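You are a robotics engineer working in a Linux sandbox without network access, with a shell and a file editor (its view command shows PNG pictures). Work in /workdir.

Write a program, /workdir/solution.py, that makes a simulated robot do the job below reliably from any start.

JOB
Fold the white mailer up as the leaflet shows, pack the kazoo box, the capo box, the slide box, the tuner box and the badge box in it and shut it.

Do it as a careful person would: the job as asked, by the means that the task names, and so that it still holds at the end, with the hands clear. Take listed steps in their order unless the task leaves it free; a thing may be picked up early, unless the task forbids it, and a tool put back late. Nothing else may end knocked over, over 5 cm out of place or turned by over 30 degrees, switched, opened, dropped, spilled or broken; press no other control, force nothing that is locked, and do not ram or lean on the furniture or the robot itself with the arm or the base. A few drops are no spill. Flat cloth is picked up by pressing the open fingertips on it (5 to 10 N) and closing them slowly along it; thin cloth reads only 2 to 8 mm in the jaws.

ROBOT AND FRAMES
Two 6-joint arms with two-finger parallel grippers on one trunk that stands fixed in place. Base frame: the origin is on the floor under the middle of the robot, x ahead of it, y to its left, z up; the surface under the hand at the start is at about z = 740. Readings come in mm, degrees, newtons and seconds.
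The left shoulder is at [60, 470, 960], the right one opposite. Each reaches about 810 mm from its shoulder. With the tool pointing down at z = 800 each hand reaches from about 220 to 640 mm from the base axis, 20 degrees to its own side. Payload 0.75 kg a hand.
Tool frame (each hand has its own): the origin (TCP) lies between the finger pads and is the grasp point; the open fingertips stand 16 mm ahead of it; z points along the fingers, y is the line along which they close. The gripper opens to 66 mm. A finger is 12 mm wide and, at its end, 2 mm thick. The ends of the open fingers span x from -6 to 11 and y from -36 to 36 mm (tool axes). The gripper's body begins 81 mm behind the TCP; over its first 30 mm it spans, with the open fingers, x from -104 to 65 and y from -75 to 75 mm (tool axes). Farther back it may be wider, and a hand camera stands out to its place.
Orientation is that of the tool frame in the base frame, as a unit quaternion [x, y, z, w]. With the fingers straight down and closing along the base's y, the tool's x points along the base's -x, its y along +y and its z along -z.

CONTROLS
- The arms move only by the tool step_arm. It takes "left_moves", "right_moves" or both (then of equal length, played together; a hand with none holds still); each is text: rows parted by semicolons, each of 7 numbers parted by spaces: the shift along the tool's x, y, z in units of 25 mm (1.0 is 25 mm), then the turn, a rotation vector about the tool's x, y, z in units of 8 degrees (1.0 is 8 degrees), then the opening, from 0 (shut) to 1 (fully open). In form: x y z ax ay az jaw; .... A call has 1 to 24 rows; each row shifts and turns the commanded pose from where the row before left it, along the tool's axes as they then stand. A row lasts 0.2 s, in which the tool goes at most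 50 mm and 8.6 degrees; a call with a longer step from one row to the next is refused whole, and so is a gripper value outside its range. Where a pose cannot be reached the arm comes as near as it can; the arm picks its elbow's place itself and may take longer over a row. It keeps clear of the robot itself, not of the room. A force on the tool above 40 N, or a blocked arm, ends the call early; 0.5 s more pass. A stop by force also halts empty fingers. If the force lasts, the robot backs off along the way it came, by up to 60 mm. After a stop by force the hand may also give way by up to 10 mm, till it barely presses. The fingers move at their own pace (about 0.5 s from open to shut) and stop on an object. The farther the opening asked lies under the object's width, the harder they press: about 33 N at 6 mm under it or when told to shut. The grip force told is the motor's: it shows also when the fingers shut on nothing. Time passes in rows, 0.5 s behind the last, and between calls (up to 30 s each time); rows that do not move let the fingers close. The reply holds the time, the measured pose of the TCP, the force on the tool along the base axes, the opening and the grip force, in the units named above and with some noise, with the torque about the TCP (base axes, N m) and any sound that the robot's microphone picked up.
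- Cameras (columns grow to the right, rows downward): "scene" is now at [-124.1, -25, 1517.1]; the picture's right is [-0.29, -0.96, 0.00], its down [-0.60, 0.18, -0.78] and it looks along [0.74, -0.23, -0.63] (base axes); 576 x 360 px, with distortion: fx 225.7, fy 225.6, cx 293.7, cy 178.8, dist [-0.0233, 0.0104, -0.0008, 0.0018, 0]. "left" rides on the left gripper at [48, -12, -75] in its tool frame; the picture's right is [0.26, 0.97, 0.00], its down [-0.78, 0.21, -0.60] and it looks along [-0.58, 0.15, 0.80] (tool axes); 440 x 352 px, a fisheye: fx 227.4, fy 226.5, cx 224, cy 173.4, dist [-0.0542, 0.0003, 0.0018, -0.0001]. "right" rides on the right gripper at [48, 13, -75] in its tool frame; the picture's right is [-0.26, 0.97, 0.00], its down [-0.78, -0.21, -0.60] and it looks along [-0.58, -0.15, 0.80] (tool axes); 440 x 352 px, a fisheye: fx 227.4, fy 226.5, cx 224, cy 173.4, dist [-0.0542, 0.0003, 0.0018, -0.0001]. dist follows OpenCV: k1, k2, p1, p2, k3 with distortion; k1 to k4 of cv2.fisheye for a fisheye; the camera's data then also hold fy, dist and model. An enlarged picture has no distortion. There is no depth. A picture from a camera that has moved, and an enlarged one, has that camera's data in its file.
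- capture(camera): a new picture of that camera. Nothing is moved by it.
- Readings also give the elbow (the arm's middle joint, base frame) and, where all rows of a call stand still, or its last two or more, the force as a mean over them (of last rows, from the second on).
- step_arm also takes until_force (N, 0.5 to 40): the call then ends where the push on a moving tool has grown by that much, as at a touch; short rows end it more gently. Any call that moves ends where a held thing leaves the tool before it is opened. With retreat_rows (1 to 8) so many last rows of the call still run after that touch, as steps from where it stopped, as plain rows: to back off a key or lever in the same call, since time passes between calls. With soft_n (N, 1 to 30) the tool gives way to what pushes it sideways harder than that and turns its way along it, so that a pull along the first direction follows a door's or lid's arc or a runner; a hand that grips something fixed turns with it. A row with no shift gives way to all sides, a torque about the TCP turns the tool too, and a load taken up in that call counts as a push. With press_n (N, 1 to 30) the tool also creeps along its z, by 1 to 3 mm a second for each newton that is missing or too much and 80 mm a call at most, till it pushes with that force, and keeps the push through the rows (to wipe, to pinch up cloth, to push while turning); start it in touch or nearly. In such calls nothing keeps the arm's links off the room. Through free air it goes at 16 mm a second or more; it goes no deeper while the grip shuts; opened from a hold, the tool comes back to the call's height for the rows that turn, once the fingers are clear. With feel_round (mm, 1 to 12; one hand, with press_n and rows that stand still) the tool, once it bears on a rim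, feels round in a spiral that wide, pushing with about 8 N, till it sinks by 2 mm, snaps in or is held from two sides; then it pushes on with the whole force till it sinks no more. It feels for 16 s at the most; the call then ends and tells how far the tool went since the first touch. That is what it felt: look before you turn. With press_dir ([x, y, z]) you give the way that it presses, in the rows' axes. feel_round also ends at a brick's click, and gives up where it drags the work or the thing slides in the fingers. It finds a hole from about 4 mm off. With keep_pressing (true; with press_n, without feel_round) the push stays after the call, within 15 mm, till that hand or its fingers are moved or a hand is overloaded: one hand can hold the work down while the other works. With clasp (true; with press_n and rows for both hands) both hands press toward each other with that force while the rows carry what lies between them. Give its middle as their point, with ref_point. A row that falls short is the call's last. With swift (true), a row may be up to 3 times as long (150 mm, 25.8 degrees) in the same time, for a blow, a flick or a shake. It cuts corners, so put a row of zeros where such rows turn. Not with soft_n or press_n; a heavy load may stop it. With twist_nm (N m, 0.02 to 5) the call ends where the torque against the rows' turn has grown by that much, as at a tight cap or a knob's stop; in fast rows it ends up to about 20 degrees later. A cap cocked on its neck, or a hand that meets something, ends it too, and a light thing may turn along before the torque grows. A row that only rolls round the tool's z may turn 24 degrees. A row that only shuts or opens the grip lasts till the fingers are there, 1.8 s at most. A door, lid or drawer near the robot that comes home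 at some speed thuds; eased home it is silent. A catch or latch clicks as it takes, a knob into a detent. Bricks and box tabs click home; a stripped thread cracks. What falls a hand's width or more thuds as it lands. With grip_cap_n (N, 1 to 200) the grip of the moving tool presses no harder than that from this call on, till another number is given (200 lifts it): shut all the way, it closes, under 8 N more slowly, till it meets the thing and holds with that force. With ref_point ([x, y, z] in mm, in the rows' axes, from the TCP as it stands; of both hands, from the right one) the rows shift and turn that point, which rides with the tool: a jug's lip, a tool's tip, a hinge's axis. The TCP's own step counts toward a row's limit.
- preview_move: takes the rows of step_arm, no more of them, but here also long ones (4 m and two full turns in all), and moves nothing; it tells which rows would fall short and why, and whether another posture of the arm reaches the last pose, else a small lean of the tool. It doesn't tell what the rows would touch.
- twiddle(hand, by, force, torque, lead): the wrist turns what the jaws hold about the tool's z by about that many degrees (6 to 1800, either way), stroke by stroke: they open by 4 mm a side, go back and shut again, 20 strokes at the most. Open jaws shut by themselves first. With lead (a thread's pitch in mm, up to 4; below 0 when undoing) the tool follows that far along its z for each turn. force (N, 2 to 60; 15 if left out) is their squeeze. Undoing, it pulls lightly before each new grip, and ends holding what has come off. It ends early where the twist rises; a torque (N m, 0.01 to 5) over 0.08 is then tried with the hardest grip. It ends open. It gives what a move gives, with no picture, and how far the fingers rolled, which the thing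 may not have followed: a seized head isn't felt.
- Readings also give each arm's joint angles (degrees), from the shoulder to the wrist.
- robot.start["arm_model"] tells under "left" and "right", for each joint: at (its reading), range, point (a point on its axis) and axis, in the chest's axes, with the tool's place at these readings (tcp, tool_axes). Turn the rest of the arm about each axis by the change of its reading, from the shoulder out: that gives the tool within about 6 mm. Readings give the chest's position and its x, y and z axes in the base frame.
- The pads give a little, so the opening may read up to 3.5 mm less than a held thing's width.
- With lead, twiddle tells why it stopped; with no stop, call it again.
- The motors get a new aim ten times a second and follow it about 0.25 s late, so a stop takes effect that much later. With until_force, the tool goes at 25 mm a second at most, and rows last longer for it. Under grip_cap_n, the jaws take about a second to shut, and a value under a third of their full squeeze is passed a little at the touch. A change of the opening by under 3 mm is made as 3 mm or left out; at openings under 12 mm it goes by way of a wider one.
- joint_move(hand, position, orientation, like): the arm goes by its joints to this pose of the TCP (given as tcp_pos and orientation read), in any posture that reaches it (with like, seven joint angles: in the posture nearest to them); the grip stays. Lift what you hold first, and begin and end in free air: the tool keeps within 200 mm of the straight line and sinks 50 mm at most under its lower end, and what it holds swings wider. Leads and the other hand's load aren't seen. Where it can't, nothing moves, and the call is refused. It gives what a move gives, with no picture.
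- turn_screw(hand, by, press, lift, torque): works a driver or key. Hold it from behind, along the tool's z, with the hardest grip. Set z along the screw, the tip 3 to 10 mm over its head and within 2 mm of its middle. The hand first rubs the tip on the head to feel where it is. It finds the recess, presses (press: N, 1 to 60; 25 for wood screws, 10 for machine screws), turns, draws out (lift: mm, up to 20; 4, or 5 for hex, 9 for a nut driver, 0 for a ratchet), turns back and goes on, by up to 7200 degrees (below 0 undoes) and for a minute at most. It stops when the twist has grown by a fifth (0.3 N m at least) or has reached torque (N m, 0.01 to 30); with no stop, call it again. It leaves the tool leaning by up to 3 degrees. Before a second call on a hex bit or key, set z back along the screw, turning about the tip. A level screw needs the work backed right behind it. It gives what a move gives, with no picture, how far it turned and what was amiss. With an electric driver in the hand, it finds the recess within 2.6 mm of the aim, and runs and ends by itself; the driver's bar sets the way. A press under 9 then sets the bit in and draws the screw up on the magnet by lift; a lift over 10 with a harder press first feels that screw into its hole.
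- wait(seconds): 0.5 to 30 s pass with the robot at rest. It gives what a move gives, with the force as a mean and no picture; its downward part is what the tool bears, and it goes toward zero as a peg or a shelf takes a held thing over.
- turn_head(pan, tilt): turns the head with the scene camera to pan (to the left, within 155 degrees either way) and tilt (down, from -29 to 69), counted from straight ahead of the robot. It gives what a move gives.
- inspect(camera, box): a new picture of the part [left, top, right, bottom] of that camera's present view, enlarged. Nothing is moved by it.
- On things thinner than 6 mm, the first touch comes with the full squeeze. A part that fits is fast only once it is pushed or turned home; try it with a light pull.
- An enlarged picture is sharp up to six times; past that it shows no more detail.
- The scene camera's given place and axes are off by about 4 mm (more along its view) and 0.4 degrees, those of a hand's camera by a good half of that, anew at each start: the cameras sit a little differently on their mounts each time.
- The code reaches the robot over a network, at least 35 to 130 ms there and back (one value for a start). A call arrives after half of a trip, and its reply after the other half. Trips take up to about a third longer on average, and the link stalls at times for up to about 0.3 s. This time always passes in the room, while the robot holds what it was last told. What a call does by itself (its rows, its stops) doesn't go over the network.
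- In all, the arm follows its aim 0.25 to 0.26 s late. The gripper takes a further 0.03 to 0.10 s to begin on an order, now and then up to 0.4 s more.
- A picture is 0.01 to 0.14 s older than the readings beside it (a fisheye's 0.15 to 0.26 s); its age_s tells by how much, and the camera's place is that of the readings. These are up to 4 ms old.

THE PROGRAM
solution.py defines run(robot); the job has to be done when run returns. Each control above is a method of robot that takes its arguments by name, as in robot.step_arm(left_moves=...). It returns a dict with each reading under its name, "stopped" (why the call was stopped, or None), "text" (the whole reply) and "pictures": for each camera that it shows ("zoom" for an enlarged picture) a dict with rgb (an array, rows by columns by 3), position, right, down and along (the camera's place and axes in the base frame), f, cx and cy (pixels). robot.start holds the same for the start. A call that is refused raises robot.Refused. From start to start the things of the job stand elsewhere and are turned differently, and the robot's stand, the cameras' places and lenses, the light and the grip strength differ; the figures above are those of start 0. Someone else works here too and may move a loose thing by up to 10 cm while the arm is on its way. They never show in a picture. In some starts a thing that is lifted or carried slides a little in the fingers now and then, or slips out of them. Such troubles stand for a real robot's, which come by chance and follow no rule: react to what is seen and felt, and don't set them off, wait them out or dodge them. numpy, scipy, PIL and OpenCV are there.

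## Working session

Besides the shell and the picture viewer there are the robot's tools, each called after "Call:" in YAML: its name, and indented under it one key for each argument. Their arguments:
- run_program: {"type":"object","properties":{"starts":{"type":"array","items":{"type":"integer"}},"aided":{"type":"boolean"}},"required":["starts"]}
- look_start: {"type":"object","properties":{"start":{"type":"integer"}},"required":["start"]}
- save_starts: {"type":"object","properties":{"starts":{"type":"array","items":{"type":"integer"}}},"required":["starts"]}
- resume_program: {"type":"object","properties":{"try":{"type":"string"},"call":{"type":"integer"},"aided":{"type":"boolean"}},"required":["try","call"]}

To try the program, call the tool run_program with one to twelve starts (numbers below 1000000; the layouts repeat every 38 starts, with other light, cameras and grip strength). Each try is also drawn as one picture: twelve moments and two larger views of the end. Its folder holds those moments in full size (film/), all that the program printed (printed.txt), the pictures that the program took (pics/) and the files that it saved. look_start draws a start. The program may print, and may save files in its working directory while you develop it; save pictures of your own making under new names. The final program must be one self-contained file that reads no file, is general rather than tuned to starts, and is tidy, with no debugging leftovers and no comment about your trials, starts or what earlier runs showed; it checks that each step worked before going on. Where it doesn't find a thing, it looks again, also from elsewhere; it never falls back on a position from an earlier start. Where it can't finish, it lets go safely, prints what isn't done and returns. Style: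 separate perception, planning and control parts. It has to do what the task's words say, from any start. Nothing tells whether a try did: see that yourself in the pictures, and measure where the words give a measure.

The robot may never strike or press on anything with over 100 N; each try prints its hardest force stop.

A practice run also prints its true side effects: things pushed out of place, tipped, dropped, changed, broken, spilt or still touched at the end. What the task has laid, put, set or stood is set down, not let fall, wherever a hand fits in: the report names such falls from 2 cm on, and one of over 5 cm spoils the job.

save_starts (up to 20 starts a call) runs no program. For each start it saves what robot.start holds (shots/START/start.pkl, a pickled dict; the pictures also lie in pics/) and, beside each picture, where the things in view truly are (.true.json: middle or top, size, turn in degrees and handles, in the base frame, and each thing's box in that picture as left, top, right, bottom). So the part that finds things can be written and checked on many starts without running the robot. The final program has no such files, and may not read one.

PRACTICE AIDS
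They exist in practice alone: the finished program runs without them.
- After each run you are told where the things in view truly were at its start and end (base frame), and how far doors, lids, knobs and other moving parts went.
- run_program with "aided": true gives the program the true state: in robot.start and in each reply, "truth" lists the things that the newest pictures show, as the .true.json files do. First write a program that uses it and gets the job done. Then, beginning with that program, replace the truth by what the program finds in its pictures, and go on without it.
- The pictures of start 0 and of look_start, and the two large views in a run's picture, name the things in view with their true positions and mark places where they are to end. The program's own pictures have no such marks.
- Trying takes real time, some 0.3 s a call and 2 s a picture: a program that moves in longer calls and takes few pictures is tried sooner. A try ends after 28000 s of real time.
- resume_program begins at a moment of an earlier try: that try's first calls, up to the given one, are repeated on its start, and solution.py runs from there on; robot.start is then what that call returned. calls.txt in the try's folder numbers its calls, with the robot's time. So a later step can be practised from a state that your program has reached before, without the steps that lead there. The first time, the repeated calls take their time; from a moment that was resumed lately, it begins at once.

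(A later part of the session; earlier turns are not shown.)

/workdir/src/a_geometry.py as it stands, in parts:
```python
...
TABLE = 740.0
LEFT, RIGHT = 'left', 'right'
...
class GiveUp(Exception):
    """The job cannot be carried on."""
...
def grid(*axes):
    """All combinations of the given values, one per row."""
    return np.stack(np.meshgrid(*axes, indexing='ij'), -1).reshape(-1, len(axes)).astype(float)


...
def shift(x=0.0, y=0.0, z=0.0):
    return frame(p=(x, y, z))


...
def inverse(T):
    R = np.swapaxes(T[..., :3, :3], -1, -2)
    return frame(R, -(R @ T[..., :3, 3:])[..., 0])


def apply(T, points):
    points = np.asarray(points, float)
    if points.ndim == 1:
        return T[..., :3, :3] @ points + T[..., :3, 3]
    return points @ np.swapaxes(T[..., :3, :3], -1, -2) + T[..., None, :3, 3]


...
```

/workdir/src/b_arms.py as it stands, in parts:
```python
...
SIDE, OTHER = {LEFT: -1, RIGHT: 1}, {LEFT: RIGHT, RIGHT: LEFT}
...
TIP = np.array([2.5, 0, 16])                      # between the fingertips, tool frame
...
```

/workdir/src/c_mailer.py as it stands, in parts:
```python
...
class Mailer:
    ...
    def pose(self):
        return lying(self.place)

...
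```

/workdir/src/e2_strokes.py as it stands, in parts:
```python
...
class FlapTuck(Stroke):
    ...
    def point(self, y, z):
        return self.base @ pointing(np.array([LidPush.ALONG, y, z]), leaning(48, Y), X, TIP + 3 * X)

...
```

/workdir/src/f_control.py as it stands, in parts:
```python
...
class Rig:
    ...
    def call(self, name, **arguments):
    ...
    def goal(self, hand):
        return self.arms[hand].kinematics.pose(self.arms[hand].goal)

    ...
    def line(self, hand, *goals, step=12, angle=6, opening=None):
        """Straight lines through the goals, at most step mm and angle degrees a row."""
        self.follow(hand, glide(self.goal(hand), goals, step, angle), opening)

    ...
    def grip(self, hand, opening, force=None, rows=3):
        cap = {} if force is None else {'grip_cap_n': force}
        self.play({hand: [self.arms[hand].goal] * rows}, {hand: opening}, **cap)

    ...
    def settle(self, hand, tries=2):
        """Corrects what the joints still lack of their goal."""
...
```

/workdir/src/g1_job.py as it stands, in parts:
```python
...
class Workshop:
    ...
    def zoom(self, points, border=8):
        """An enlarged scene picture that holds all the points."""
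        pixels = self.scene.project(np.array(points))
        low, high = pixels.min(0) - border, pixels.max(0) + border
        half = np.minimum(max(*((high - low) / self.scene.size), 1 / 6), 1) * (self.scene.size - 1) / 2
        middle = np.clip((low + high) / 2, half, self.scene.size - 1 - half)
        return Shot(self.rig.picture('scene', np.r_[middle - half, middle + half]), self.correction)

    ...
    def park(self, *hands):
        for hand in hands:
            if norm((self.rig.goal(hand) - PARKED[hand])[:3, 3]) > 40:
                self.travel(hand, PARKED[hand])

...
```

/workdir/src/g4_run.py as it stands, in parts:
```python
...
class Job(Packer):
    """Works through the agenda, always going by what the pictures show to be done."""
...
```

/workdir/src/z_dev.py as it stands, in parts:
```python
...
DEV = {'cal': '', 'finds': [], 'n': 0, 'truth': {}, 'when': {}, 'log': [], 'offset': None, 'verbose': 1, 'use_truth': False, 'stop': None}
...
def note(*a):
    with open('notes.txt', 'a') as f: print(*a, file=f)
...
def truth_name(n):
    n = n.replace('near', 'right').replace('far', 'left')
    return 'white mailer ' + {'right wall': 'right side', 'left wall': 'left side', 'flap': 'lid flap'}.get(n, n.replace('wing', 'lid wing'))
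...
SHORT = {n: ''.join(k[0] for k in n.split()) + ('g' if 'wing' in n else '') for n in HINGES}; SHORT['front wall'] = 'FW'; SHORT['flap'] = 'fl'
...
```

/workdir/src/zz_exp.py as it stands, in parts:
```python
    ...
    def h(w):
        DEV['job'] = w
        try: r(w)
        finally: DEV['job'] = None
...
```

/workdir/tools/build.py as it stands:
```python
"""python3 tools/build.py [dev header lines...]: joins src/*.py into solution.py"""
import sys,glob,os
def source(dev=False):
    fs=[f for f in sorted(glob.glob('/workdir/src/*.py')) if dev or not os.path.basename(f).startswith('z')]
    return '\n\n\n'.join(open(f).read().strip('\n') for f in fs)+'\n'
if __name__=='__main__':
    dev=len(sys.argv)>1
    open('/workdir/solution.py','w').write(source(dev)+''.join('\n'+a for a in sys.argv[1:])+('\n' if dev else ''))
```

```bash
cd /workdir; cat src/c_mailer.py
```

```text
# ======================================================================================================
# Models: the mailer and the things to pack
# ======================================================================================================
# The mailer's frame lies under the middle of its base; y runs from the front wall to the lid, and the
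# "near" side wall is at +x. Panels are described where they lie in the flat blank.

CARD = 3.0
SIDE_X, EAR_Y, WING_X = 106.5, 88.2, 102.3
FRONT_Y, TOP_Y, INNER_Y, BACK_Y, LID_Y, FLAP_Y = -91.7, -144.7, -151.5, 91.6, 144.6, 317.6
SIDE_LENGTH, WING_LENGTH, FLAP_LENGTH, ROLL_LENGTH = 52.3, 44.1, 46.0, 58.0
SIDES = {'near': 1, 'far': -1}
TABS = 2


@dataclass
class Panel:
    parent: str
    hinge: tuple            # a point on the hinge
    outward: tuple          # from the parent into this panel
    outline: list


def mirrored(half):
    return half + [(-x, y) for x, y in half[::-1]]


def make_panels():
    panels = {
        'base': Panel('', (0, 0), (0, 0), mirrored([(SIDE_X, FRONT_Y), (SIDE_X, BACK_Y)])),
        'front wall': Panel('base', (0, FRONT_Y), (0, -1), mirrored([(SIDE_X, FRONT_Y), (SIDE_X, TOP_Y)])),
        'wall top': Panel('front wall', (0, TOP_Y), (0, -1), mirrored([(102.8, TOP_Y), (102.8, INNER_Y)])),
        'inner wall': Panel('wall top', (0, INNER_Y), (0, -1), mirrored(
            [(102.6, INNER_Y), (99.7, -202.5), (76.2, -202.5), (73.3, -205.5), (43, -205.5), (40.3, -202.5)])),
        'back wall': Panel('base', (0, BACK_Y), (0, 1), mirrored([(106, BACK_Y), (106, LID_Y)])),
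        'lid': Panel('back wall', (0, LID_Y), (0, 1), mirrored([(WING_X, LID_Y), (WING_X, FLAP_Y)])),
        'flap': Panel('lid', (0, FLAP_Y), (0, 1), mirrored([(96.6, FLAP_Y), (85, FLAP_Y + FLAP_LENGTH)]))}
    wall = [(SIDE_X, -EAR_Y), (SIDE_X + SIDE_LENGTH, -EAR_Y), (SIDE_X + SIDE_LENGTH, EAR_Y), (SIDE_X, EAR_Y)]
    ear = [(109.7, EAR_Y), (156.8, EAR_Y), (156.8, 128), (146.5, 147.8), (109.7, 147.8)]
    wing = [(WING_X, 151.5), (110, 153.5), (118, 159), (128, 169), (138, 184), (146.4, 201), (146.4, 294.5), (WING_X, 312.5)]
    for side, s in SIDES.items():
        panels[f'{side} wall'] = Panel('base', (s * SIDE_X, 0), (s, 0), [(s * x, y) for x, y in wall])
        panels[f'{side} wing'] = Panel('lid', (s * WING_X, 245), (s, 0), [(s * x, y) for x, y in wing])
        for end, e in (('front', -1), ('back', 1)):
            panels[f'{side} {end} ear'] = Panel(f'{side} wall', (s * 133, e * EAR_Y), (0, e),
                                                [(s * x, e * y) for x, y in ear])
    return panels


PANELS = make_panels()
BLANK_OUTLINE = mirrored([
    (40.3, -202.5), (43, -205.5), (73.3, -205.5), (76.2, -202.5), (99.7, -202.5), (102.8, -146), (107, -146),
    (109.7, -147.8), (146.5, -147.8), (156.8, -128), (156.8, -88.7), (158.8, -88.7), (158.8, 88.7), (156.8, 88.7),
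    (156.8, 128), (146.5, 147.8), (109.7, 147.8), (106, 145.5), (102.5, 145.5), (102.5, 151.5), (110, 153.5),
    (118, 159), (128, 169), (138, 184), (146, 201), (146, 294.5), (102.5, 312), (102.5, 318.5), (96.3, 319.5),
    (85, 363.5)])


def rim_samples(outline, step, shortest=12):
    """Points along the longer edges of a polygon in the plane z = 0, and the outward normals there."""
    corners = np.array(outline, float)
    sense = np.sign(cv2.contourArea(corners.astype(np.float32), oriented=True))
    points, normals = [], []
    for a, b in zip(corners, np.roll(corners, -1, 0)):
        length, along = norm(b - a), unit(b - a)
        if length >= shortest:
            for s in span(3, length - 3, step):
                points.append([*(a + along * s), 0])
                normals.append([sense * along[1], -sense * along[0], 0])
    return np.array(points).reshape(-1, 3), np.array(normals).reshape(-1, 3)


def folded(name, angles):
    """Takes a panel's flat coordinates to the mailer's frame, with the hinges at the given angles."""
    panel = PANELS[name]
    if not panel.parent:
        return np.eye(4)
    (ox, oy), pivot, angle = panel.outward, np.array([*panel.hinge, CARD / 2]), angles.get(name, 0.0)
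    R = spin(0, oy * angle) if oy else spin(1, -ox * angle)
    return folded(panel.parent, angles) @ frame(R, pivot - R @ pivot)


def lineage(name):
    """A panel and the panels that carry it."""
    return [name] + lineage(PANELS[name].parent) if name else []


def hinge_frame(name):
    """A frame under a hinge of the flat blank: x points inward, y along the hinge and z up."""
    inward = -np.array([*PANELS[name].outward, 0.0])
    return frame(np.stack([inward, np.cross(Z, inward), Z], 1), [*PANELS[name].hinge, 0])


def face_samples(outline, step=14):
    corners = np.array(outline, np.float32)
    inside = [p for p in grid(*[span(low, high, step) for low, high in zip(corners.min(0), corners.max(0))])
              if cv2.pointPolygonTest(corners, tuple(p), True) > -1]
    return np.c_[np.vstack([corners, inside]), np.full(len(corners) + len(inside), CARD / 2)]


FACE_SAMPLES = {name: face_samples(panel.outline) for name, panel in PANELS.items()}


def shell(angles, rims_only=False):
    """Points all over the card, or along the panels' rims alone, in the mailer's frame."""
    return np.vstack([apply(folded(name, angles), rim_samples(panel.outline, 45, 6)[0] if rims_only
                            else FACE_SAMPLES[name]) for name, panel in PANELS.items()])


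@dataclass
class Mailer:
    place: np.ndarray       # x, y, yaw
    angles: dict = field(default_factory=lambda: {name: 0.0 for name in PANELS if name != 'base'})

    @property
    def pose(self):
        return lying(self.place)

    def bend(self, name):
        """A hinge's angle, with the share that pictures may have put down to its neighbour."""
        if name == 'lid':
            return self.angles[name] + max(self.angles['back wall'] - 90, 0)
        return self.angles[name] + (self.angles['inner wall'] if name == 'wall top' else 0)


def rest_angle(overbend):
    """The angle to which a hinge springs back."""
    return 0.56 * (overbend - 14)


@dataclass
class Item:
    name: str
    size: tuple
    tint: tuple
    slot: tuple             # where it goes in the mailer, its long side along y


ITEMS = [Item('kazoo box', (100, 28, 22), ((0.55, 0.45), (0.85, 1.3)), (-68, 5)),
         Item('capo box', (80, 40, 20), ((-0.36, 0.27), (-0.42, 0), (-1.2, 0.05)), (-4, 32)),
         Item('slide box', (66, 26, 24), ((0.22, -0.3), (0.36, -0.7)), (62, 38)),
         Item('tuner box', (46, 40, 22), ((0.82, 0.06), (1.4, 0.35)), (62, -32)),
         Item('badge box', (42, 42, 18), ((0.36, -0.05), (0.58, 0.03)), (-4, -38))]


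@dataclass
class Box:
    """An item as it lies: the pose of the middle of its underside, and its length, width and height."""
    item: Item
    pose: np.ndarray
    size: np.ndarray

    def skin(self):
        return apply(self.pose, grid(*[span(-s / 2, s / 2, 7) for s in self.size[:2]], span(0, self.size[2], 12)))

    def distance_from(self, other):
        """How far its corners lie from those of another."""
        mine, theirs = (apply(box.pose, grid((-0.5, 0.5), (-0.5, 0.5), [0]) * box.size)[:, :2] for box in (self, other))
        return norm(mine[:, None] - theirs).min(1).max()

    def turned_like(self, other):
        """The same box, described by whichever of its equal poses is nearest to another's."""
        poses = self.pose @ frame(spin(2, np.arange(0, 360, 90)))
        return Box(self.item, poses[norm(turn_vector(inverse(other.pose) @ poses)).argmin()], other.size)


BOARD_HEIGHT = 9.0
LEAFLET_FACE = np.array([(-210, -96, 0), (210, -96, 0), (210, 45, 265), (-210, 45, 265.0)])
```

```bash
cd /workdir; sed -n 222,350p src/g2_folding.py; sed -n 368,458p src/e2_strokes.py; grep -n "LID_SHUT\|FLAP_TUCKED" src/*.py
```

```text
        self.look_well()
        self.confirm('front wall', 80)

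    # ---- back wall and lid

    def raise_back_wall(self):
        """With the tray held down, sets the back ears square and creases the back wall against them."""
        rig = self.rig
        clamp = self.bound(Clamp())
        self.park(RIGHT)
        self.reach(LEFT, clamp.at(-70, 30), 34)
        rig.line(LEFT, clamp.at(-12, 10))
        rig.settle(LEFT)
        rig.line(LEFT, clamp.at(20), step=6)
        rig.grip(LEFT, 0, FULL_SQUEEZE, rows=5)
        rig.bear(LEFT, 12)
        rig.grip(LEFT, 0, rows=2)
        self.expect(slack=5)
        self.look()
        for side in SIDES:
            if self.mailer.angles[f'{side} back ear'] < EAR_SQUARE:
                self.flatten_ear(side)
        self.lift_lid()
        rig.bear(LEFT, 0)
        rig.grip(LEFT, 22)
        rig.line(LEFT, clamp.at(-25, 35), clamp.at(-40, 120))
        self.park(LEFT, RIGHT)
        self.expect(slack=5)
        self.look_well()
        self.confirm('back wall', BACK_WALL_CREASED)

    def flatten_ear(self, side):
        rig = self.rig
        stroke = self.bound(EarFlatten(side, self.mailer.angles[f'{side} back ear']))
        self.travel(RIGHT, stroke.at(stroke.angle - 16, 70), 0)
        rig.line(RIGHT, stroke.at(stroke.angle - 16), step=10)
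        rig.settle(RIGHT)
        rig.follow(RIGHT, [stroke.at(a) for a in np.r_[span(stroke.angle - 10, stroke.OVERBEND, 8), span(stroke.OVERBEND, 85, 12)]]
                   + [stroke.at(85, up) for up in (10, 25, 45, 70)])
        self.expect({stroke.name: 90})

    def lift_lid(self):
        rig = self.rig
        stroke = self.bound(LidLift(self.mailer.angles))
        self.travel(RIGHT, stroke.at(stroke.start, -55), 34)
        rig.line(RIGHT, stroke.at(stroke.start, -12), step=10)
        rig.settle(RIGHT)
        rig.line(RIGHT, stroke.at(stroke.start), step=8)
        rig.grip(RIGHT, 0, 15, rows=5)
        for first, last in ((stroke.start, 45), (45, 80), (80, stroke.TOP)):
            rig.follow(RIGHT, [stroke.at(angle) for angle in span(first, last, 2.5)])
            rig.settle(RIGHT, 1)
        rig.follow(RIGHT, [stroke.at(angle) for angle in span(stroke.TOP, stroke.RELEASE, 3)])
        rig.grip(RIGHT, 27)
        rig.line(RIGHT, stroke.at(stroke.RELEASE, -50), step=10)
        self.expect({'back wall': 30, 'lid': 0, 'flap': stroke.flap - 4})

    def close_lid(self):
        """Takes up the closing at the stage that the lid is found in."""
        push, tuck, angles = self.bound(LidPush()), self.bound(FlapTuck()), self.mailer.angles
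        if angles['lid'] < LID_STUCK:
            self.swing_lid(push, tuck)
            self.tuck_flap(push, tuck)
        else:
            self.park(RIGHT)
            self.reach(LEFT, tuck.point(-150, 110), 0)
            if angles['flap'] < FLAP_TUCKED:
                return self.reopen_lid(tuck)
        self.press_lid(tuck)

    def swing_lid(self, push, tuck):
        """Brings the lid most of the way over, and ends with the tray between the two hands."""
        rig = self.rig
        approach, sweep = push.plan(self.mailer.angles['back wall'], self.mailer.angles['lid'])
        self.travel(LEFT, tuck.point(-150, 110), 0)
        self.reach(RIGHT, approach[0], 0)
        rig.line(LEFT, tuck.point(-108, 30), step=10)
        rig.settle(LEFT)
        rig.line(LEFT, tuck.point(-94, 30), step=4)
        rig.line(RIGHT, *approach[1:])
        rig.settle(RIGHT)
        self.expect({'back wall': 52, 'lid': 45}, slack=6)
        for part in sweep:
            rig.line(RIGHT, *part, step=8, angle=4)
            rig.settle(RIGHT, 1)
        openings = span(0, FULL_OPENING, 8)
        rig.follow(RIGHT, [push.at(*push.LOWER[-1], opening=opening) for opening in openings], openings)
        rig.line(RIGHT, *[shift(*back * push.base[:3, 1]) @ push.astride(60) for back in (5, -5)], step=4, angle=3)
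        push.felt_at(rig.pose(RIGHT))
        tuck.felt_at(rig.pose(LEFT))
        rig.line(RIGHT, push.astride(60))
        self.expect({'back wall': 90, 'lid': 60}, slack=6)
        self.look()
        self.confirm('lid', 51)

    def tuck_flap(self, push, tuck):
        rig, (lid, flap, distance) = self.rig, tuck.STEER[0]
        first = min(self.mailer.angles['flap'], 75) - 10
        rig.line(LEFT, tuck.point(-150, 50), tuck.at(lid, first, 70, 30), tuck.at(lid, first, distance, 12), step=10)
        rig.settle(LEFT)
        rig.line(LEFT, *[tuck.at(lid, angle, distance) for angle in span(first, flap, 15)], step=3)
        rig.settle(LEFT, 1)
        self.expect({'back wall': 52, 'lid': 45}, slack=8)
        for step in tuck.STEER[1:]:
            rig.lines({RIGHT: push.astride(step[0] + 4), LEFT: tuck.at(*step)}, 2.5)
        rig.line(LEFT, tuck.point(-115, 85), tuck.point(-105, 112), step=10)

    def press_lid(self, tuck):
        rig = self.rig
        rig.line(LEFT, tuck.point(-58, 108), step=10)
        rig.settle(LEFT, 1)
        rig.line(LEFT, tuck.point(-58, 52), step=3)
        rig.grip(LEFT, 0, rows=2)
        rig.line(LEFT, tuck.point(-70, 130))
        if rig.goal(RIGHT)[2, 3] < TABLE + 120:
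            rig.line(RIGHT, shift(z=70) @ rig.goal(RIGHT) @ shift(z=-12))
        self.park(LEFT, RIGHT)
        self.expect(AGENDA['lid'], slack=8)
        self.look_well()
        self.confirm('lid', LID_SHUT)

    def reopen_lid(self, tuck):
        """Lifts the lid by a tuck flap that has stayed outside."""
        rig = self.rig
        rig.line(LEFT, tuck.point(-175, 45), tuck.point(-135, 24), tuck.point(-100, 24), step=8)
        rig.line(LEFT, tuck.point(-98, 90), tuck.point(-70, 150), tuck.point(-50, 175), tuck.point(-150, 175), step=6)
        self.park(LEFT)
        self.expect({'back wall': 52, 'lid': 48}, slack=15)
        self.look_well()
    """Pinches the tuck flap and swings the lid up by it, which creases the back wall."""
    variants = [(sign, lean) for lean in (0, 15, 30, 40) for sign in (1, -1)]
    TOP, RELEASE = 95, 33

    def __init__(self, angles):
        self.flap, self.start = angles['flap'], angles['back wall']

    def at(self, angle, depth=18):
        sign, lean = self.variant
        angles = {'back wall': min(angle, 90), 'lid': max(angle - 90, 0), 'flap': self.flap - 12 * min(angle / 70, 1)}
        tension = folded('back wall', {'back wall': angle})[:3, 1] * 2 * min(angle / 20, 1)
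        return self.base @ shift(*tension) @ folded('flap', angles) @ pointing(
            np.array([0, FLAP_Y + FLAP_LENGTH - depth, CARD / 2]), -X * sind(lean) - Y * cosd(lean), sign * Z)

    def keys(self):
        return [self.at(0, -55)] + [self.at(a) for a in (0, 25, 50, 65, 78, 90, self.TOP + 3)]


class LidPush(Stroke):
    """The right fingers push the lid over from behind; in the end they part, and one of them backs up the tray.

    Steps are (back wall angle, lid angle, distance along the lid, lean of the hand, distance off the lid).
    """
    ALONG, HEEL = 12, 38
    RAISE = [(35, 2, 145, 70), (50, 4, 145, 66), (62, 6, 140, 62), (80, 8, 120, 60)]
    BEND, LOWER = [(88, 14, 70, 58), (91, 28, 60, 45)], [(92, 50, 58, 25), (91, 60, 55, 20)]

    def at(self, wall, lid, distance, lean, off=0, opening=0):
        point = apply(folded('lid', {'back wall': wall, 'lid': lid}), [self.ALONG, LID_Y + distance, -off])
        return self.base @ pointing(point, leaning(lean, -Y), self.variant * leaning(90 + lean, -Y),
                                    fingertip(self.variant, opening))

    def astride(self, lid):
        """The open hand with one fingertip on the lid and the other against the back wall."""
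        distances = span(40, 70, 0.25)
        ahead = apply(folded('lid', {'back wall': 90, 'lid': lid}), grid([0], LID_Y + distances, [0])) - [0, BACK_Y + 2, self.HEEL]
        i = np.abs(norm(ahead) - FULL_OPENING - 1).argmin()
        return self.at(90, lid, distances[i], atand(ahead[i, 2], -ahead[i, 1]), opening=FULL_OPENING)

    def felt_at(self, pose):
        """Takes the back wall to be where the rear fingertip has met it."""
        heel = apply(inverse(self.base) @ pose, fingertip(-self.variant, FULL_OPENING))
        self.base = self.base @ shift(y=heel[1] - BACK_Y - 2)

    def plan(self, wall, lid):
        """The poses of the approach, and the parts of the sweep. A creased lid is pushed at its hinge first."""
        if lid > LID_CREASED:
            wall = max(wall, 45)
            approach = [(wall, lid, 90, 60, 70), (wall, lid, 20, 60, 35), (wall, lid, 6, 60, 10)]
            sweep = [[(a, lid, 6, 60) for a in span(wall, 92, 10)], [(92, lid, 30, 45), *self.LOWER]]
        else:
            approach = [(wall, lid, 270, 70, 20), (wall, lid, 215, 70, 30), (wall, lid, 145, 70, 15)]
            sweep = [[step for step in self.RAISE if step[0] > min(wall + lid, 79)], self.BEND, self.LOWER]
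        approach = [self.at(*step) for step in approach]
        return [shift(z=60) @ approach[0], *approach], [[self.at(*step) for step in part] for part in sweep]

    def keys(self):
        approach, sweep = self.plan(30, 0)
        return approach + [part[-1] for part in sweep] + [self.astride(60), self.astride(82), shift(z=70) @ self.astride(82)]


class FlapTuck(Stroke):
    """The shut left fingers back up the tray, steer the tuck flap in behind the front wall and press the lid home.

    Steps are (lid angle, flap angle, distance down the flap).
    """
    hand, variants = LEFT, [1]
    STEER = [(60, 110, 26), (68, 112, 25), (74, 116, 24), (78, 116, 21), (82, 100, 14)]

    def point(self, y, z):
        return self.base @ pointing(np.array([LidPush.ALONG, y, z]), leaning(48, Y), X, TIP + 3 * X)

    def at(self, lid, flap, distance, off=0):
        point = apply(folded('flap', {'back wall': 90, 'lid': lid, 'flap': flap}), [LidPush.ALONG, FLAP_Y + distance, -off])
        return self.base @ pointing(point, leaning(52, Y), X, TIP + 3 * X)

    def felt_at(self, pose):
        """Takes the front wall to be where the fingertips have met it."""
        self.base = self.base @ shift(y=apply(inverse(self.base) @ pose, TIP + 3 * X)[1] - FRONT_Y + 2)

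    def keys(self):
        return [self.point(-150, 110), self.point(-95, 30), self.point(-150, 50), self.at(60, 60, 26, 25),
                self.at(*self.STEER[0]), self.at(*self.STEER[-1]), self.point(-58, 53)]


class Packing(Stroke):
    """Stands for putting things anywhere in the tray."""

    def keys(self):
        return [self.base @ pointing(np.array([x, y, z]), -Z, self.variant * X)
                for x, y in ((-68, 5), (62, -32), (62, 38)) for z in (9, 85)]
src/e3_stations.py:23:EAR_FOLDED, EAR_SQUARE, BACK_WALL_CREASED, LID_STUCK, LID_SHUT, FLAP_TUCKED = 60, 86, 18, 70, 86, 70
src/g2_folding.py:288:            if angles['flap'] < FLAP_TUCKED:
src/g2_folding.py:341:        self.confirm('lid', LID_SHUT)
src/g4_run.py:20:            return bend('lid') >= LID_SHUT and bend('flap') >= FLAP_TUCKED
```

```bash
cd /workdir; for r in 106_start16 106_start17 106_start19 106_start20 106_start22 106_start23 107_start25 107_start26 107_start27 107_start28 107_start29 107_start30 108_start69 108_start70 108_start71 108_start72 108_start73 108_start74 108_start75; do echo $r $(awk '/^tuck_flap/{p=1} p' runs/$r/notes.txt | cut -c1-150 | tr '\n' '|'); done; cat src/f_control.py | sed -n 60,188p
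```

```text
106_start16 tuck_flap @1039 t=1733|press_lid @1049 t=1756| look 1059 (453,-171,184.1) bw=88 l=91 fl=88 |let_go @1062 t=1777|end 1062 cpu 95|
106_start17 tuck_flap @1031 t=1696|press_lid @1041 t=1718| look 1051 (427,-199,182.2) l=92 fl=88 ERR [1.6 1.2 0.2] {'bw': 11}|let_go @1054 t=1740|end 1054 cpu 93|
106_start19 tuck_flap @925 t=1529|press_lid @935 t=1552| look 945 (412,-201,185.3) l=92 fl=89 ERR [1.2 0.9 0.3] {'bw': 10}|let_go @947 t=1574|end 947 cpu 79|
106_start20 tuck_flap @1009 t=1693|press_lid @1019 t=1715| look 1029 (446,-186,183.3) l=92 fl=88 unclear ERR [0.9 1.1 0.4] {'bw': 10}| look 1033 (446,-186,183.3) unclear ERR [0.8 1.1 0.4] {'bw': 11}|let_go @1036 t=1736|end 1036 cpu 95|
106_start22 tuck_flap @1018 t=1718|press_lid @1027 t=1740| look 1037 (422,-218,187.7) l=92 fl=88 ERR [0.2 0.1 0.2] {'bw': 10, 'nbe': -9}|let_go @1039 t=1762|end 1039 cpu 84|
106_start23 tuck_flap @1000 t=1667|press_lid @1010 t=1690| look 1020 (434,-200,182.3) l=92 fl=89 ERR [0.6 0.1 0.3] {'bw': 11}|let_go @1023 t=1711|end 1023 cpu 100|
107_start25 tuck_flap @1008 t=1710|press_lid @1016 t=1731| look 1026 (420,-186,183.6) bw=88 l=91 fl=89 ERR [ 1.1 -0.3 0. ] {'nbe': -12}|let_go @1029 t=1753|end 1029 cpu 84|
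107_start26 tuck_flap @1038 t=1799|press_lid @1048 t=1822| look 1058 (432,-196,181.4) l=92 fl=89 ERR [0.9 0.4 0.3] {'bw': 11}|let_go @1061 t=1845|end 1061 cpu 96|
107_start27 tuck_flap @959 t=1609|press_lid @969 t=1631| look 979 (404,-213,181.2) l=92 fl=88 ERR [-0.7 -0.1 0. ] {'bw': 11}|let_go @981 t=1653|end 981 cpu 84|
107_start28 tuck_flap @1027 t=1658|press_lid @1036 t=1680| look 1046 (426,-161,187.2) bw=88 l=91 fl=88 |let_go @1049 t=1701|end 1049 cpu 80|
107_start29 tuck_flap @1134 t=1865|press_lid @1143 t=1886| look 1153 (414,-175,182.6) l=92 fl=88 |let_go @1156 t=1908|end 1156 cpu 100|
107_start30 tuck_flap @1223 t=1989|press_lid @1231 t=2010| look 1241 (379,-210,183.8) l=92 fl=88 ERR [0.4 0.1 0.4] {'bw': 11, 'nbe': -10, 'fbe': -11}|let_go @1243 t=2031|end 1243 cpu 111|
108_start69 tuck_flap @1016 t=1667|press_lid @1026 t=1689| look 1036 (411,-197,183.8) bw=88 l=92 fl=97 |let_go @1037 t=1710|end 1037 cpu 86|
108_start70 tuck_flap @1004 t=1791|press_lid @1014 t=1815| look 1024 (470,-185,182.9) bw=102 l=80 fl=90 nbe=58 fbe=79 unclear | look 1026 (470,-185,183.0) unclear |let_go @1027 t=1836|end 1027 cpu 89|
108_start71 tuck_flap @1213 t=2156|press_lid @1223 t=2178| look 1233 (474,-138,190.0) bw=88 l=93 fl=98 |let_go @1234 t=2200|end 1234 cpu 158|
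108_start72 tuck_flap @1129 t=1934|press_lid @1137 t=1955| look 1147 (425,-182,189.6) bw=88 l=93 fl=100 nbe=78 |let_go @1148 t=1976|end 1148 cpu 130|
108_start73 tuck_flap @1177 t=1984|press_lid @1187 t=2007| look 1197 (413,-148,183.1) bw=87 l=94 fl=73 nbe=80 |let_go @1198 t=2028|end 1198 cpu 101|
108_start74 tuck_flap @1023 t=1773|press_lid @1032 t=1794| look 1042 (434,-202,185.0) bw=88 l=90 fl=73 |let_go @1043 t=1816|end 1043 cpu 101|
108_start75 tuck_flap @975 t=1668|press_lid @985 t=1690| look 995 (440,-184,182.9) bw=88 l=92 fl=101 unclear | look 997 (440,-184,182.8) unclear |let_go @998 t=1712|end 998 cpu 87|
        if box is None:
            return self.call('capture', camera=camera)['pictures'][camera]
        return self.call('inspect', camera=camera, box=[int(v) for v in box])['pictures']['zoom']

    def hand_shot(self, hand):
        """A picture from a hand's camera, with the camera's pose as calibrated."""
        shot = Shot(self.picture(hand))
        shot.pose = self.pose(hand) @ inverse(read_pose(self.reply, hand)) @ shot.pose @ self.arms[hand].camera_seat
        return shot

    def joints(self, hand):
        return read_joints(self.reply, hand)

    def pose(self, hand):
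        return self.arms[hand].kinematics.pose(self.joints(hand))

    def goal(self, hand):
        return self.arms[hand].kinematics.pose(self.arms[hand].goal)

    def opening(self, hand):
        return self.reply[hand + '_opening']

    def anchor(self, hand):
        """Makes the robot's commanded pose known again, after a stop has changed it."""
        arm = self.arms[hand]
        arm.push = np.zeros(3)
        arm.rest_at(self.joints(hand))
        arm.sent = arm.command(arm.goal)
        pose = tool_pose(hand, arm.sent)
        try:
            self.call('joint_move', hand=hand, position=pose[:3, 3].tolist(), like=np.insert(arm.sent, 2, 0).tolist(),
                      orientation=Rotation.from_matrix(pose[:3, :3]).as_quat().tolist())
        except Setback:
            arm.sent = arm.goal

    def play(self, paths, openings=None, **options):
        """Plays joint paths of one or both hands together; openings gives each hand's at every step."""
        count = max(len(path) for path in paths.values())
        paths = {hand: list(path) + [path[-1]] * (count - len(path)) for hand, path in paths.items()}
        openings = {hand: np.broadcast_to((openings or {}).get(hand, self.arms[hand].opening), count) for hand in paths}
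        for hand, path in paths.items():
            if not (joint_leeway(np.array(path)) > -8).all() or np.abs(np.diff([self.arms[hand].goal, *path], axis=0)).max() > 90:
                raise Setback(f'the {hand} arm cannot follow the path')
        rows, steps = {hand: [] for hand in paths}, []
        for i in range(count):
            moves = {hand: (self.arms[hand].sent, self.arms[hand].advance(path[i])) for hand, path in paths.items()}
            parts = max(self.arms[hand].rows_needed(end) for hand, (_, end) in moves.items())
            for hand, (start, end) in moves.items():
                rows[hand] += [self.arms[hand].row(q, openings[hand][i]) for q in np.linspace(start, end, parts + 1)[1:]]
            steps += [i] * parts
        for first in range(0, len(steps), self.ROWS_PER_CALL):
            moves = {hand + '_moves': ';'.join(rows[hand][first:first + self.ROWS_PER_CALL]) for hand in paths}
            reply = self.call('step_arm', **moves, **options)
            trouble = reply['stopped'] or ('out of reach' in reply['text'] and 'out of reach')
            if not trouble:
                continue
            pushes = {hand: self.arms[hand].push for hand in paths}
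            for hand in paths:
                self.anchor(hand)
            if 'left the tool' not in trouble:
                raise Setback(trouble[:90])
            row = re.search(r'row (\d+)', trouble)
            done = min(steps[min(first + (int(row.group(1)) if row else 1), len(steps) - 1)], count - 1)
            for hand in paths:
                self.arms[hand].push = pushes[hand]
            return self.play({hand: path[done:] for hand, path in paths.items()},
                             {hand: values[done:] for hand, values in openings.items()}, **options)

    def follow(self, hand, poses, opening=None, **options):
        """One row for each pose."""
        self.play({hand: self.arms[hand].kinematics.joints(np.array(poses))},
                  None if opening is None else {hand: opening}, **options)

    def follow_both(self, poses):
        self.play({hand: self.arms[hand].kinematics.joints(np.array(poses[hand])) for hand in poses})

    def line(self, hand, *goals, step=12, angle=6, opening=None):
        """Straight lines through the goals, at most step mm and angle degrees a row."""
        self.follow(hand, glide(self.goal(hand), goals, step, angle), opening)

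    def lines(self, goals, step):
        """Both hands along straight lines, leaving and arriving together."""
        count = max(len(glide(self.goal(hand), [goal], step)) for hand, goal in goals.items())
        paths = {}
        for hand, goal in goals.items():
            arm = self.arms[hand]
            paths[hand] = np.linspace(arm.goal, arm.kinematics.joints(goal), count + 1)[1:]
        self.play(paths)

    def grip(self, hand, opening, force=None, rows=3):
        cap = {} if force is None else {'grip_cap_n': force}
        self.play({hand: [self.arms[hand].goal] * rows}, {hand: opening}, **cap)

    def bear(self, hand, force, at=TIP, sideways=0):
        """From the next move on, the hand presses down with this force."""
        self.arms[hand].push, self.arms[hand].push_at = sideways - force * Z, at

    def touch_down(self, hand, force, at):
        """Presses down till the motors tell of this force, and takes the height reached for the goal.

        Returns how far that lies above the former goal, and the push that keeps up the force there.
        """
        arm, push = self.arms[hand], 0.0
        for _ in range(7):
            lack = force - self.reply[hand + '_contact_force'][2]
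            if lack < 2.5:
                break
            push += min(0.8 * lack, 11)
            self.bear(hand, push, at)
            self.play({hand: [arm.goal]})
        tips = [fingertip(side, self.opening(hand)) for side in (1, -1)]
        rise = apply(self.pose(hand), tips)[:, 2].min() - apply(self.goal(hand), tips)[:, 2].min()
        arm.goal = arm.kinematics.joints(shift(z=rise) @ self.goal(hand))
        push = np.clip(push + rise / compliance(hand, arm.goal, at), force - 9, force + 1)
        self.bear(hand, push, at)
        return rise, push

    def settle(self, hand, tries=2):
        """Corrects what the joints still lack of their goal."""
        arm = self.arms[hand]
        for _ in range(tries):
            miss = inverse(self.goal(hand)) @ self.pose(hand)
            if norm(apply(miss, TIP) - TIP) < 1.2 and norm(turn_vector(miss)) < 0.6:
                return
            lack = arm.goal - self.joints(hand)
            lack[np.abs(lack) < 0.06] = 0
            arm.trim = arm.trim + 0.7 * lack * (lack * arm.heading > 0.9 * np.abs(lack))
            arm.heading = np.where(lack != 0, np.sign(lack), arm.heading)
            self.play({hand: [arm.goal]})
```

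```bash
cd /workdir; ls runs | head -8; ls runs/003*/pics | head -30; ls pics | head; ls runs/001* runs/002* 2>/dev/null | head -30
```

```text
003_start0
004_start0
005_start0
006_start0
007_start22
007_start24
008_start24
009_start24
000_left.json
000_left.png
000_right.json
000_right.png
000_scene.json
000_scene.png
002_zoom.json
002_zoom.png
003_scene.json
003_scene.png
004_zoom.json
004_zoom.png
005_zoom.json
005_zoom.png
```

```bash
cd /workdir; ls -la runs/003_start0/pics | head -20; python3 - <<'E'
import cv2,glob
for f in sorted(glob.glob('/workdir/runs/003_start0/pics/*zoom.png')): print(f, cv2.imread(f).shape)
E
```

```text
total 2128
drwxr-xr-x 2 agent agent   4096 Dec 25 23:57 .
drwxr-xr-x 4 agent agent   4096 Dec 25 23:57 ..
-rw-r--r-- 1 agent agent    272 Jan  1  1970 000_left.json
-rw-r--r-- 1 agent agent 259965 Jan  1  1970 000_left.png
-rw-r--r-- 1 agent agent    275 Jan  1  1970 000_right.json
-rw-r--r-- 1 agent agent 228982 Jan  1  1970 000_right.png
-rw-r--r-- 1 agent agent    277 Jan  1  1970 000_scene.json
-rw-r--r-- 1 agent agent 350211 Jan  1  1970 000_scene.png
-rw-r--r-- 1 agent agent    197 Jan  1  1970 002_zoom.json
-rw-r--r-- 1 agent agent 267082 Jan  1  1970 002_zoom.png
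-rw-r--r-- 1 agent agent    275 Jan  1  1970 003_scene.json
-rw-r--r-- 1 agent agent 347676 Jan  1  1970 003_scene.png
-rw-r--r-- 1 agent agent    197 Jan  1  1970 004_zoom.json
-rw-r--r-- 1 agent agent 337675 Jan  1  1970 004_zoom.png
-rw-r--r-- 1 agent agent    195 Jan  1  1970 005_zoom.json
-rw-r--r-- 1 agent agent 336127 Jan  1  1970 005_zoom.png
/workdir/runs/003_start0/pics/002_zoom.png (440, 440, 3)
/workdir/runs/003_start0/pics/004_zoom.png (358, 576, 3)
/workdir/runs/003_start0/pics/005_zoom.png (358, 576, 3)
```

View /workdir/runs/003_start0/pics/002_zoom.png

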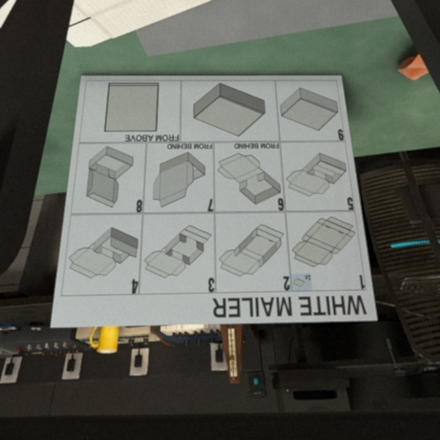

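View /workdir/runs/003_start0/pics/004_zoom.png

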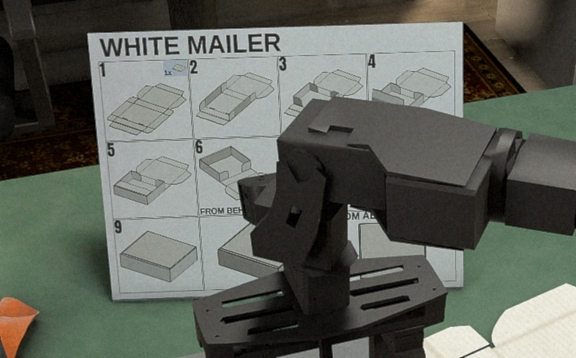

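View /workdir/runs/003_start0/pics/005_zoom.png

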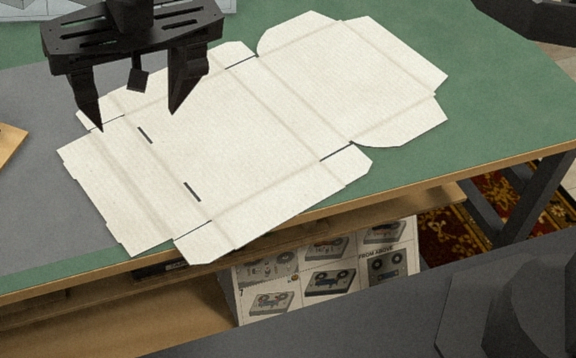

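```bash
cd /workdir; cat src/zz_exp.py; sed -n 1,60p src/e3_stations.py
```

```text
def trace(method, hinge, rows=24, truth=()):
    """log the right hand's state after every step_arm inside a method"""
    f = getattr(Job, method)
    def g(w, *a, **k):
        call = Rig.call; Rig.ROWS_PER_CALL = rows
        def c(rig, name, **kw):
            r = call(rig, name, **kw)
            if name == 'step_arm':
                F = w.mailer.pose @ hinge_frame(hinge or a[0]); P = inverse(F) @ rig.pose(RIGHT); d = rig.opening(RIGHT)
                t = sorted([apply(P, fingertip(s, d))[[0, 2]] for s in (1, -1)], key=lambda p: -p[0]); x = ''
                if truth and t[0][1] < 45:
                    call(rig, 'capture', camera='right'); T = DEV['truth']; x = ' '.join('%.0f' % T[truth_name(n)]['now'] for n in truth) + ' tilt %.0f' % T['white mailer']['tilt']
                if t[0][1] < 45: note('    %d lean %.1f in %s out %s d %.1f g %.0f F %s %s' % (DEV['n'], atand(-P[0, 2], -P[2, 2]), t[0], t[1], d, r['right_finger_force'], np.round(F[:3, :3].T @ r['right_contact_force']), x))
            return r
        Rig.call = c
        try: return f(w, *a, **k)
        finally: Rig.call = call; Rig.ROWS_PER_CALL = 24
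    setattr(Job, method, g)
def only(rounds):
    Job.MOST_ROUNDS = rounds
def film(method, names, skip=0, rows=24):
    """a scene zoom and the true angles after every longer step_arm inside a method"""
    f = getattr(Job, method)
    def g(w, *a, **k):
        call = Rig.call; n = [0]; Rig.ROWS_PER_CALL = rows
        def c(rig, name, **kw):
            r = call(rig, name, **kw)
            if name == 'step_arm' and max(str(v).count(';') for v in kw.values()) > 0:
                n[0] += 1
                if n[0] > skip:
                    Rig.call = call; w.zoom(apply(w.mailer.pose, grid((-130, 130), (-150, 200), (0, 200))), 0); Rig.call = c; T = DEV['truth']; m = T['white mailer']
                    I = inverse(w.mailer.pose)
                    note('   ', DEV['n'], 'at', np.round(m['centre'][:2]), 'yaw %.0f tilt %.0f' % (m['yaw'] % 360, m['tilt']), ' '.join('%s=%.0f' % (SHORT[n], T[truth_name(n)]['now']) for n in names if DEV['when'].get(truth_name(n)) == DEV['n']),
                         *['%s %s F%s' % (h[0], np.round(apply(I @ rig.pose(h), TIP)), np.round(I[:3, :3] @ r[h + '_contact_force'])) for h in SIDE])
            return r
        Rig.call = c
        try: return f(w, *a, **k)
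        finally: Rig.call = call; Rig.ROWS_PER_CALL = 24
    setattr(Job, method, g)
def spoil_closing():
    f = Job.tuck_flap; n = [0]
    def g(w, push, tuck):
        n[0] += 1
        if n[0] == 1: raise Setback('dev')
        if n[0] > 2: return f(w, push, tuck)
        w.rig.line(LEFT, tuck.point(-150, 50), tuck.point(-150, 112)); w.rig.line(RIGHT, push.astride(72), push.astride(86), step=2.5); w.rig.line(LEFT, tuck.point(-105, 112))
    Job.tuck_flap = g
def watch(method, hinge, names, at=(0, -90, 30), rows=24, hands=(RIGHT,), top=62):
    """after every step_arm inside a method: a close scene zoom, true angles, fingertips in the true hinge frame"""
    f = getattr(Job, method)
    def g(w, *a, **k):
        call = Rig.call; Rig.ROWS_PER_CALL = rows
        def c(rig, name, **kw):
            r = call(rig, name, **kw)
            if name == 'step_arm' and any(h + '_moves' in kw for h in hands) and min(rig.pose(h)[2, 3] for h in hands) < TABLE + 130:
                Rig.call = call; w.zoom([apply(w.mailer.pose, at)], 0); Rig.call = c; T = DEV['truth']; m = T['white mailer']
                F = DEV['offset'] @ lying([*m['centre'][:2], m['yaw']]) @ hinge_frame(hinge); s = ''
                for h in hands:
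                    P = inverse(F) @ rig.pose(h); d = rig.opening(h); t = sorted([apply(P, fingertip(s, d)) for s in (1, -1)], key=lambda p: -p[0])
                    s += ' in %.0f,%.0f out %.0f,%.0f l%.0f d%.0f g%.0f F%.0f,%.0f' % (*t[0][[0, 2]], *t[1][[0, 2]], atand(-P[0, 2], -P[2, 2]), d, r[h + '_finger_force'], *(F[:3, :3].T @ r[h + '_contact_force'])[[0, 2]])
                if t[0][2] < top: note('   ', DEV['n'], ' '.join('%.0f' % T[truth_name(n)]['now'] for n in names), 't%.0f' % m['tilt'], s)
            return r
        Rig.call = c
        try: return f(w, *a, **k)
        finally: Rig.call = call; Rig.ROWS_PER_CALL = 24
    setattr(Job, method, g)
FRONT = ['front wall', 'wall top', 'inner wall']
def watch_turn():
    f = Rig.play
    def g(rig, paths, *a, **k):
        f(rig, paths, *a, **k); w = DEV.get('job')
        if w and LEFT in paths and apply(rig.pose(LEFT), TIP)[2] < TABLE + 90:
            w.zoom([apply(w.mailer.pose, (0, -90, 30))], 0); T = DEV['truth']; m = T['white mailer']; F = DEV['offset'] @ lying([*m['centre'][:2], m['yaw']]) @ hinge_frame('front wall')
            note('    L', DEV['n'], ' '.join('%.0f' % T[truth_name(n)]['now'] for n in FRONT + ['near wall', 'far wall']), 't%.0f' % m['tilt'], apply(inverse(F) @ rig.pose(LEFT), TIP)[[0, 2]].round(), (F[:3, :3].T @ rig.reply['left_contact_force'])[[0, 2]].round())
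    Rig.play = g; r = Job.roll_front_wall
    def h(w):
        DEV['job'] = w
        try: r(w)
        finally: DEV['job'] = None
    Job.roll_front_wall = h
def watch_box():
    f = Job.carry_box
    def g(w, box, t):
        call = Rig.call
        def c(rig, name, **kw):
            r = call(rig, name, **kw)
            if name == 'step_arm':
                Rig.call = call; w.zoom([rig.pose(t.hand)[:3, 3]], 0); Rig.call = c; b = DEV['truth'][box.item.name]
                note('   ', DEV['n'], np.round(rig.pose(t.hand)[:3, 3]), 'd %.1f g %.0f' % (rig.opening(t.hand), r[t.hand + '_finger_force']), b['centre'], b['yaw'], b['tilt'], b['foot_top_z'], DEV['when'][box.item.name] == DEV['n'], r['stopped'])
            return r
        Rig.call = c
        try: return f(w, box, t)
        finally: Rig.call = call
    Job.carry_box = g
# ======================================================================================================
# Planning: where the mailer has to lie for each step
# ======================================================================================================

@dataclass
class Crease:
    """How a panel is folded by straddling its hinge."""
    panel: str
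    length: float
    enough: float           # rest angle to reach
    overbend: float         # angle to which it is pushed for that
    squeeze: float          # N on the edge while lifting

    def gain(self, angle):
        """By how much a stroke raises the rest angle."""
        return np.interp(angle, [0, 20, 45, self.enough + 5], [13, 16, 20, 2])


CREASES = {crease.panel: crease for crease in (
    [Crease(f'{side} wall', SIDE_LENGTH, 83, 172, 12.5) for side in SIDES]
    + [Crease(f'{side} wing', WING_LENGTH, 86, 172, 7.5) for side in SIDES]
    + [Crease('flap', FLAP_LENGTH, 66, 140, 11)])}
EAR_FOLDED, EAR_SQUARE, BACK_WALL_CREASED, LID_STUCK, LID_SHUT, FLAP_TUCKED = 60, 86, 18, 70, 86, 70
SLIDES = (0, 45, 90)
FOOTING = np.array([(-85, -75, 0), (85, -75, 0), (-60, 110, 0), (60, 110, 0.0)])


def roll_strokes(angles, slide):
    roll = FrontRoll(angles['front wall'], angles['wall top'] + angles['inner wall'], slide)
    angle = 89 if angles['front wall'] > 30 else min(angles['near wall'] - 2, 86)
    grip = WallGrip('near', 55, angle, [np.eye(4), roll.moved(1, 0), roll.moved(0, 1)], 92)
    grip.variants = [(1, 25)]
    return [grip, roll, TuckIn(roll)]


@dataclass
class Task:
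    """What a step asks of the mailer's place."""
    ways: list              # alternatives, each a list of strokes
    footing: np.ndarray = field(default_factory=lambda: FOOTING)    # points that need the table under them

    def way_merits(self, arms, room, places):
        poses = lying(places)
        return np.array([np.min([stroke.merits(arms, room, poses).max(1) for stroke in way], 0) - 0.5 * i
                         for i, way in enumerate(self.ways)])

    def leeway(self, arms, room, places, angles):
        """The leeway of hands and card at each place."""
        leeway = np.minimum(card_leeway(room, places, angles), room.inset(apply(lying(places), self.footing)).min(1) / 2)
        hopeful = leeway > -5
        leeway[~hopeful] = -50
        if hopeful.any():
            leeway[hopeful] = np.minimum(leeway[hopeful], self.way_merits(arms, room, places[hopeful]).max(0))
        return leeway


def apart(places, place):
    """Millimetres between places of the mailer, a degree counting for three."""
    return norm((places - place) * [1, 1, 3])
```

```bash
cd /workdir; grep -n "close_lid" runs/108_start74/notes.txt runs/108_start69/notes.txt; cat >> src/zz_exp.py <<'E'
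LIDS = ['back wall', 'lid', 'flap', 'near wing', 'far wing', 'front wall', 'wall top', 'inner wall']
def tell(w, label):
    w.zoom(apply(w.mailer.pose, grid((-110, 110), (-95, 95), (0, 60))), 0); T = DEV['truth']; I = inverse(w.mailer.pose); r = w.rig.reply
    note('   ', DEV['n'], label, ' '.join('%s=%.1f%s' % (SHORT[n], T[truth_name(n)]['now'], '' if DEV['when'].get(truth_name(n)) == DEV['n'] else '?') for n in LIDS), 't%.0f' % T['white mailer']['tilt'],
         *['%s %s F%s' % (h[0], np.round(apply(I @ w.rig.pose(h), TIP)), np.round(I[:3, :3] @ r[h + '_contact_force'])) for h in SIDE if w.rig.pose(h)[2, 3] < TABLE + 150])
def press_test(*depths, y=-58):
    def g(w, tuck):
        rig = w.rig; tell(w, 'before')
        rig.line(LEFT, tuck.point(y, 108), step=10); rig.settle(LEFT, 1)
        for z in depths:
            rig.line(LEFT, tuck.point(y, z), step=3); rig.grip(LEFT, 0, rows=2); tell(w, 'down %d' % z)
            rig.line(LEFT, tuck.point(y, 85)); tell(w, 'up')
        rig.line(LEFT, tuck.point(-70, 130))
        rig.line(RIGHT, shift(z=70) @ rig.goal(RIGHT) @ shift(z=-12)); tell(w, 'off')
        w.park(LEFT, RIGHT); rig.call('wait', seconds=20); tell(w, 'later')
        raise GiveUp('dev')
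    Job.press_lid = g
E
cd tools; python3 build.py "resumed('108_start74',1002)" >/dev/null; grep -n "close_lid" -B3 -A6 ../runs/108_start74/notes.txt
```

```text
runs/108_start74/notes.txt:230:close_lid @1000 t=1729
runs/108_start69/notes.txt:213:close_lid @994 t=1624
227-  box 998 slide box  [ 377. -244.   95.  743.] 0.73 
228-  box 999 tuner box  [ 369. -175.    5.  743.] 0.66 
229-  box 1000 badge box  [ 434. -165.   95.  743.] 0.71 
230:close_lid @1000 t=1729
231-  look 1003 (432,-202,184.9)  
232-  look 1022 (434,-205,185.0) bw=91 l=59 nbe=80 
233-tuck_flap @1023 t=1773
234-press_lid @1032 t=1794
235-  look 1042 (434,-202,185.0) bw=88 l=90 fl=73 
236-let_go @1043 t=1816
```

```bash
cd /workdir/tools; python3 build.py "resumed('108_start74',1000)" "press_test(52,49,46,43)"; tail -3 ../solution.py
```

```text
resumed('108_start74',1000)
press_test(52,49,46,43)
```

Call:
resume_program:
  try: "108_start74"
  call: 1000
  aided: true

```text
start 74: the program ran to its end; ended at 1861 s after 70 calls; force stops 2, the hardest at 40 N; side effects: none; picture: runs/109_start74/film.png
truly, at the start (base frame, mm): white mailer middle [374.0, -339.0, 741.0], turned -179.0 degrees; kazoo box middle [490.0, 62.0, 760.0], turned -112.0 degrees; white mailer inside top [374.0, -341.0, 743.0], turned -179.0 degrees; capo box middle [424.0, 94.0, 759.0], turned -119.0 degrees; slide box middle [358.0, 125.0, 761.0], turned -110.0 degrees; tuner box middle [307.0, 198.0, 760.0], turned -118.0 degrees; badge box middle [269.0, 118.0, 758.0], turned -111.0 degrees; white mailer left side middle [508.0, -337.0, 741.0], turned to 0.0 degrees (shut 90.0, open 0.0); white mailer left front ear middle [505.0, -219.0, 741.0], turned to -0.0 degrees (shut 90.0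, open 0.0); white mailer front wall middle [372.0, -221.0, 741.0], turned to -0.0 degrees (shut 90.0, open 0.0); white mailer wall top middle [372.0, -191.0, 741.0], turned to -0.0 degrees (shut 90.0, open 0.0); order board middle [383.0, 113.0, 744.0], turned -115.0 degrees; white mailer inner wall middle [371.0, -162.0, 741.0], turned to -0.0 degrees (shut 90.0, open 0.0); white mailer left back ear middle [510.0, -455.0, 741.0], turned to 0.0 degrees (shut 90.0, open 0.0); white mailer back wall middle [377.0, -458.0, 741.0], turned to -0.0 degrees (shut 90.0, open 0.0); mailer leaflet middle [704.0, -226.0, 873.0], turned -88.0 degrees
truly, at the end (base frame, mm): white mailer middle [435.0, -196.0, 741.0], turned -175.0 degrees; kazoo box middle [499.0, -194.0, 754.0], turned 96.0 degrees; white mailer inside top [435.0, -198.0, 743.0], turned -175.0 degrees; capo box middle [446.0, -227.0, 753.0], turned -84.0 degrees; slide box middle [381.0, -239.0, 755.0], turned 95.0 degrees; tuner box middle [374.0, -169.0, 754.0], turned -174.0 degrees; badge box middle [438.0, -158.0, 752.0], turned 95.0 degrees; white mailer back wall middle [444.0, -288.0, 768.0], turned to 87.5 degrees (shut 90.0, open 0.0); white mailer right lid wing middle [335.0, -209.0, 775.0], turned to 92.7 degrees (shut 90.0, open 0.0); white mailer right side middle [329.0, -206.0, 768.0], turned to 89.5 degrees (shut 90.0, open 0.0); white mailer lid middle [436.0, -203.0, 796.0], turned to 91.4 degrees (shut 90.0, open 0.0)
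truly, parts that move: white mailer left side turns from 90 (shut) to 0 (open) degrees: 0 at the start, 0 to 147 on the way, 89.5 at the end; white mailer left front ear turns from 90 (shut) to 0 (open) degrees: -0 at the start, -25.7 to 131.2 on the way, 89.6 at the end; white mailer front wall turns from 90 (shut) to 0 (open) degrees: -0 at the start, -0 to 90.7 on the way, 89.5 at the end; white mailer wall top turns from 90 (shut) to 0 (open) degrees: -0 at the start, -0.1 to 97 on the way, 80.6 at the end; white mailer inner wall turns from 90 (shut) to 0 (open) degrees: -0 at the start, -0.1 to 111.5 on the way, 98.5 at the end; white mailer left back ear turns from 90 (shut) to 0 (open) degrees: 0 at the start, -25.9 to 128.9 on the way, 89.5 at the end; white mailer back wall turns from 90 (shut) to 0 (open) degrees: -0 at the start, -0.7 to 90.5 on the way, 87.5 at the end; white mailer right side turns from 90 (shut) to 0 (open) degrees: 0 at the start, 0 to 150.1 on the way, 89.5 at the end
Stopping: dev. Not done: lid.
```

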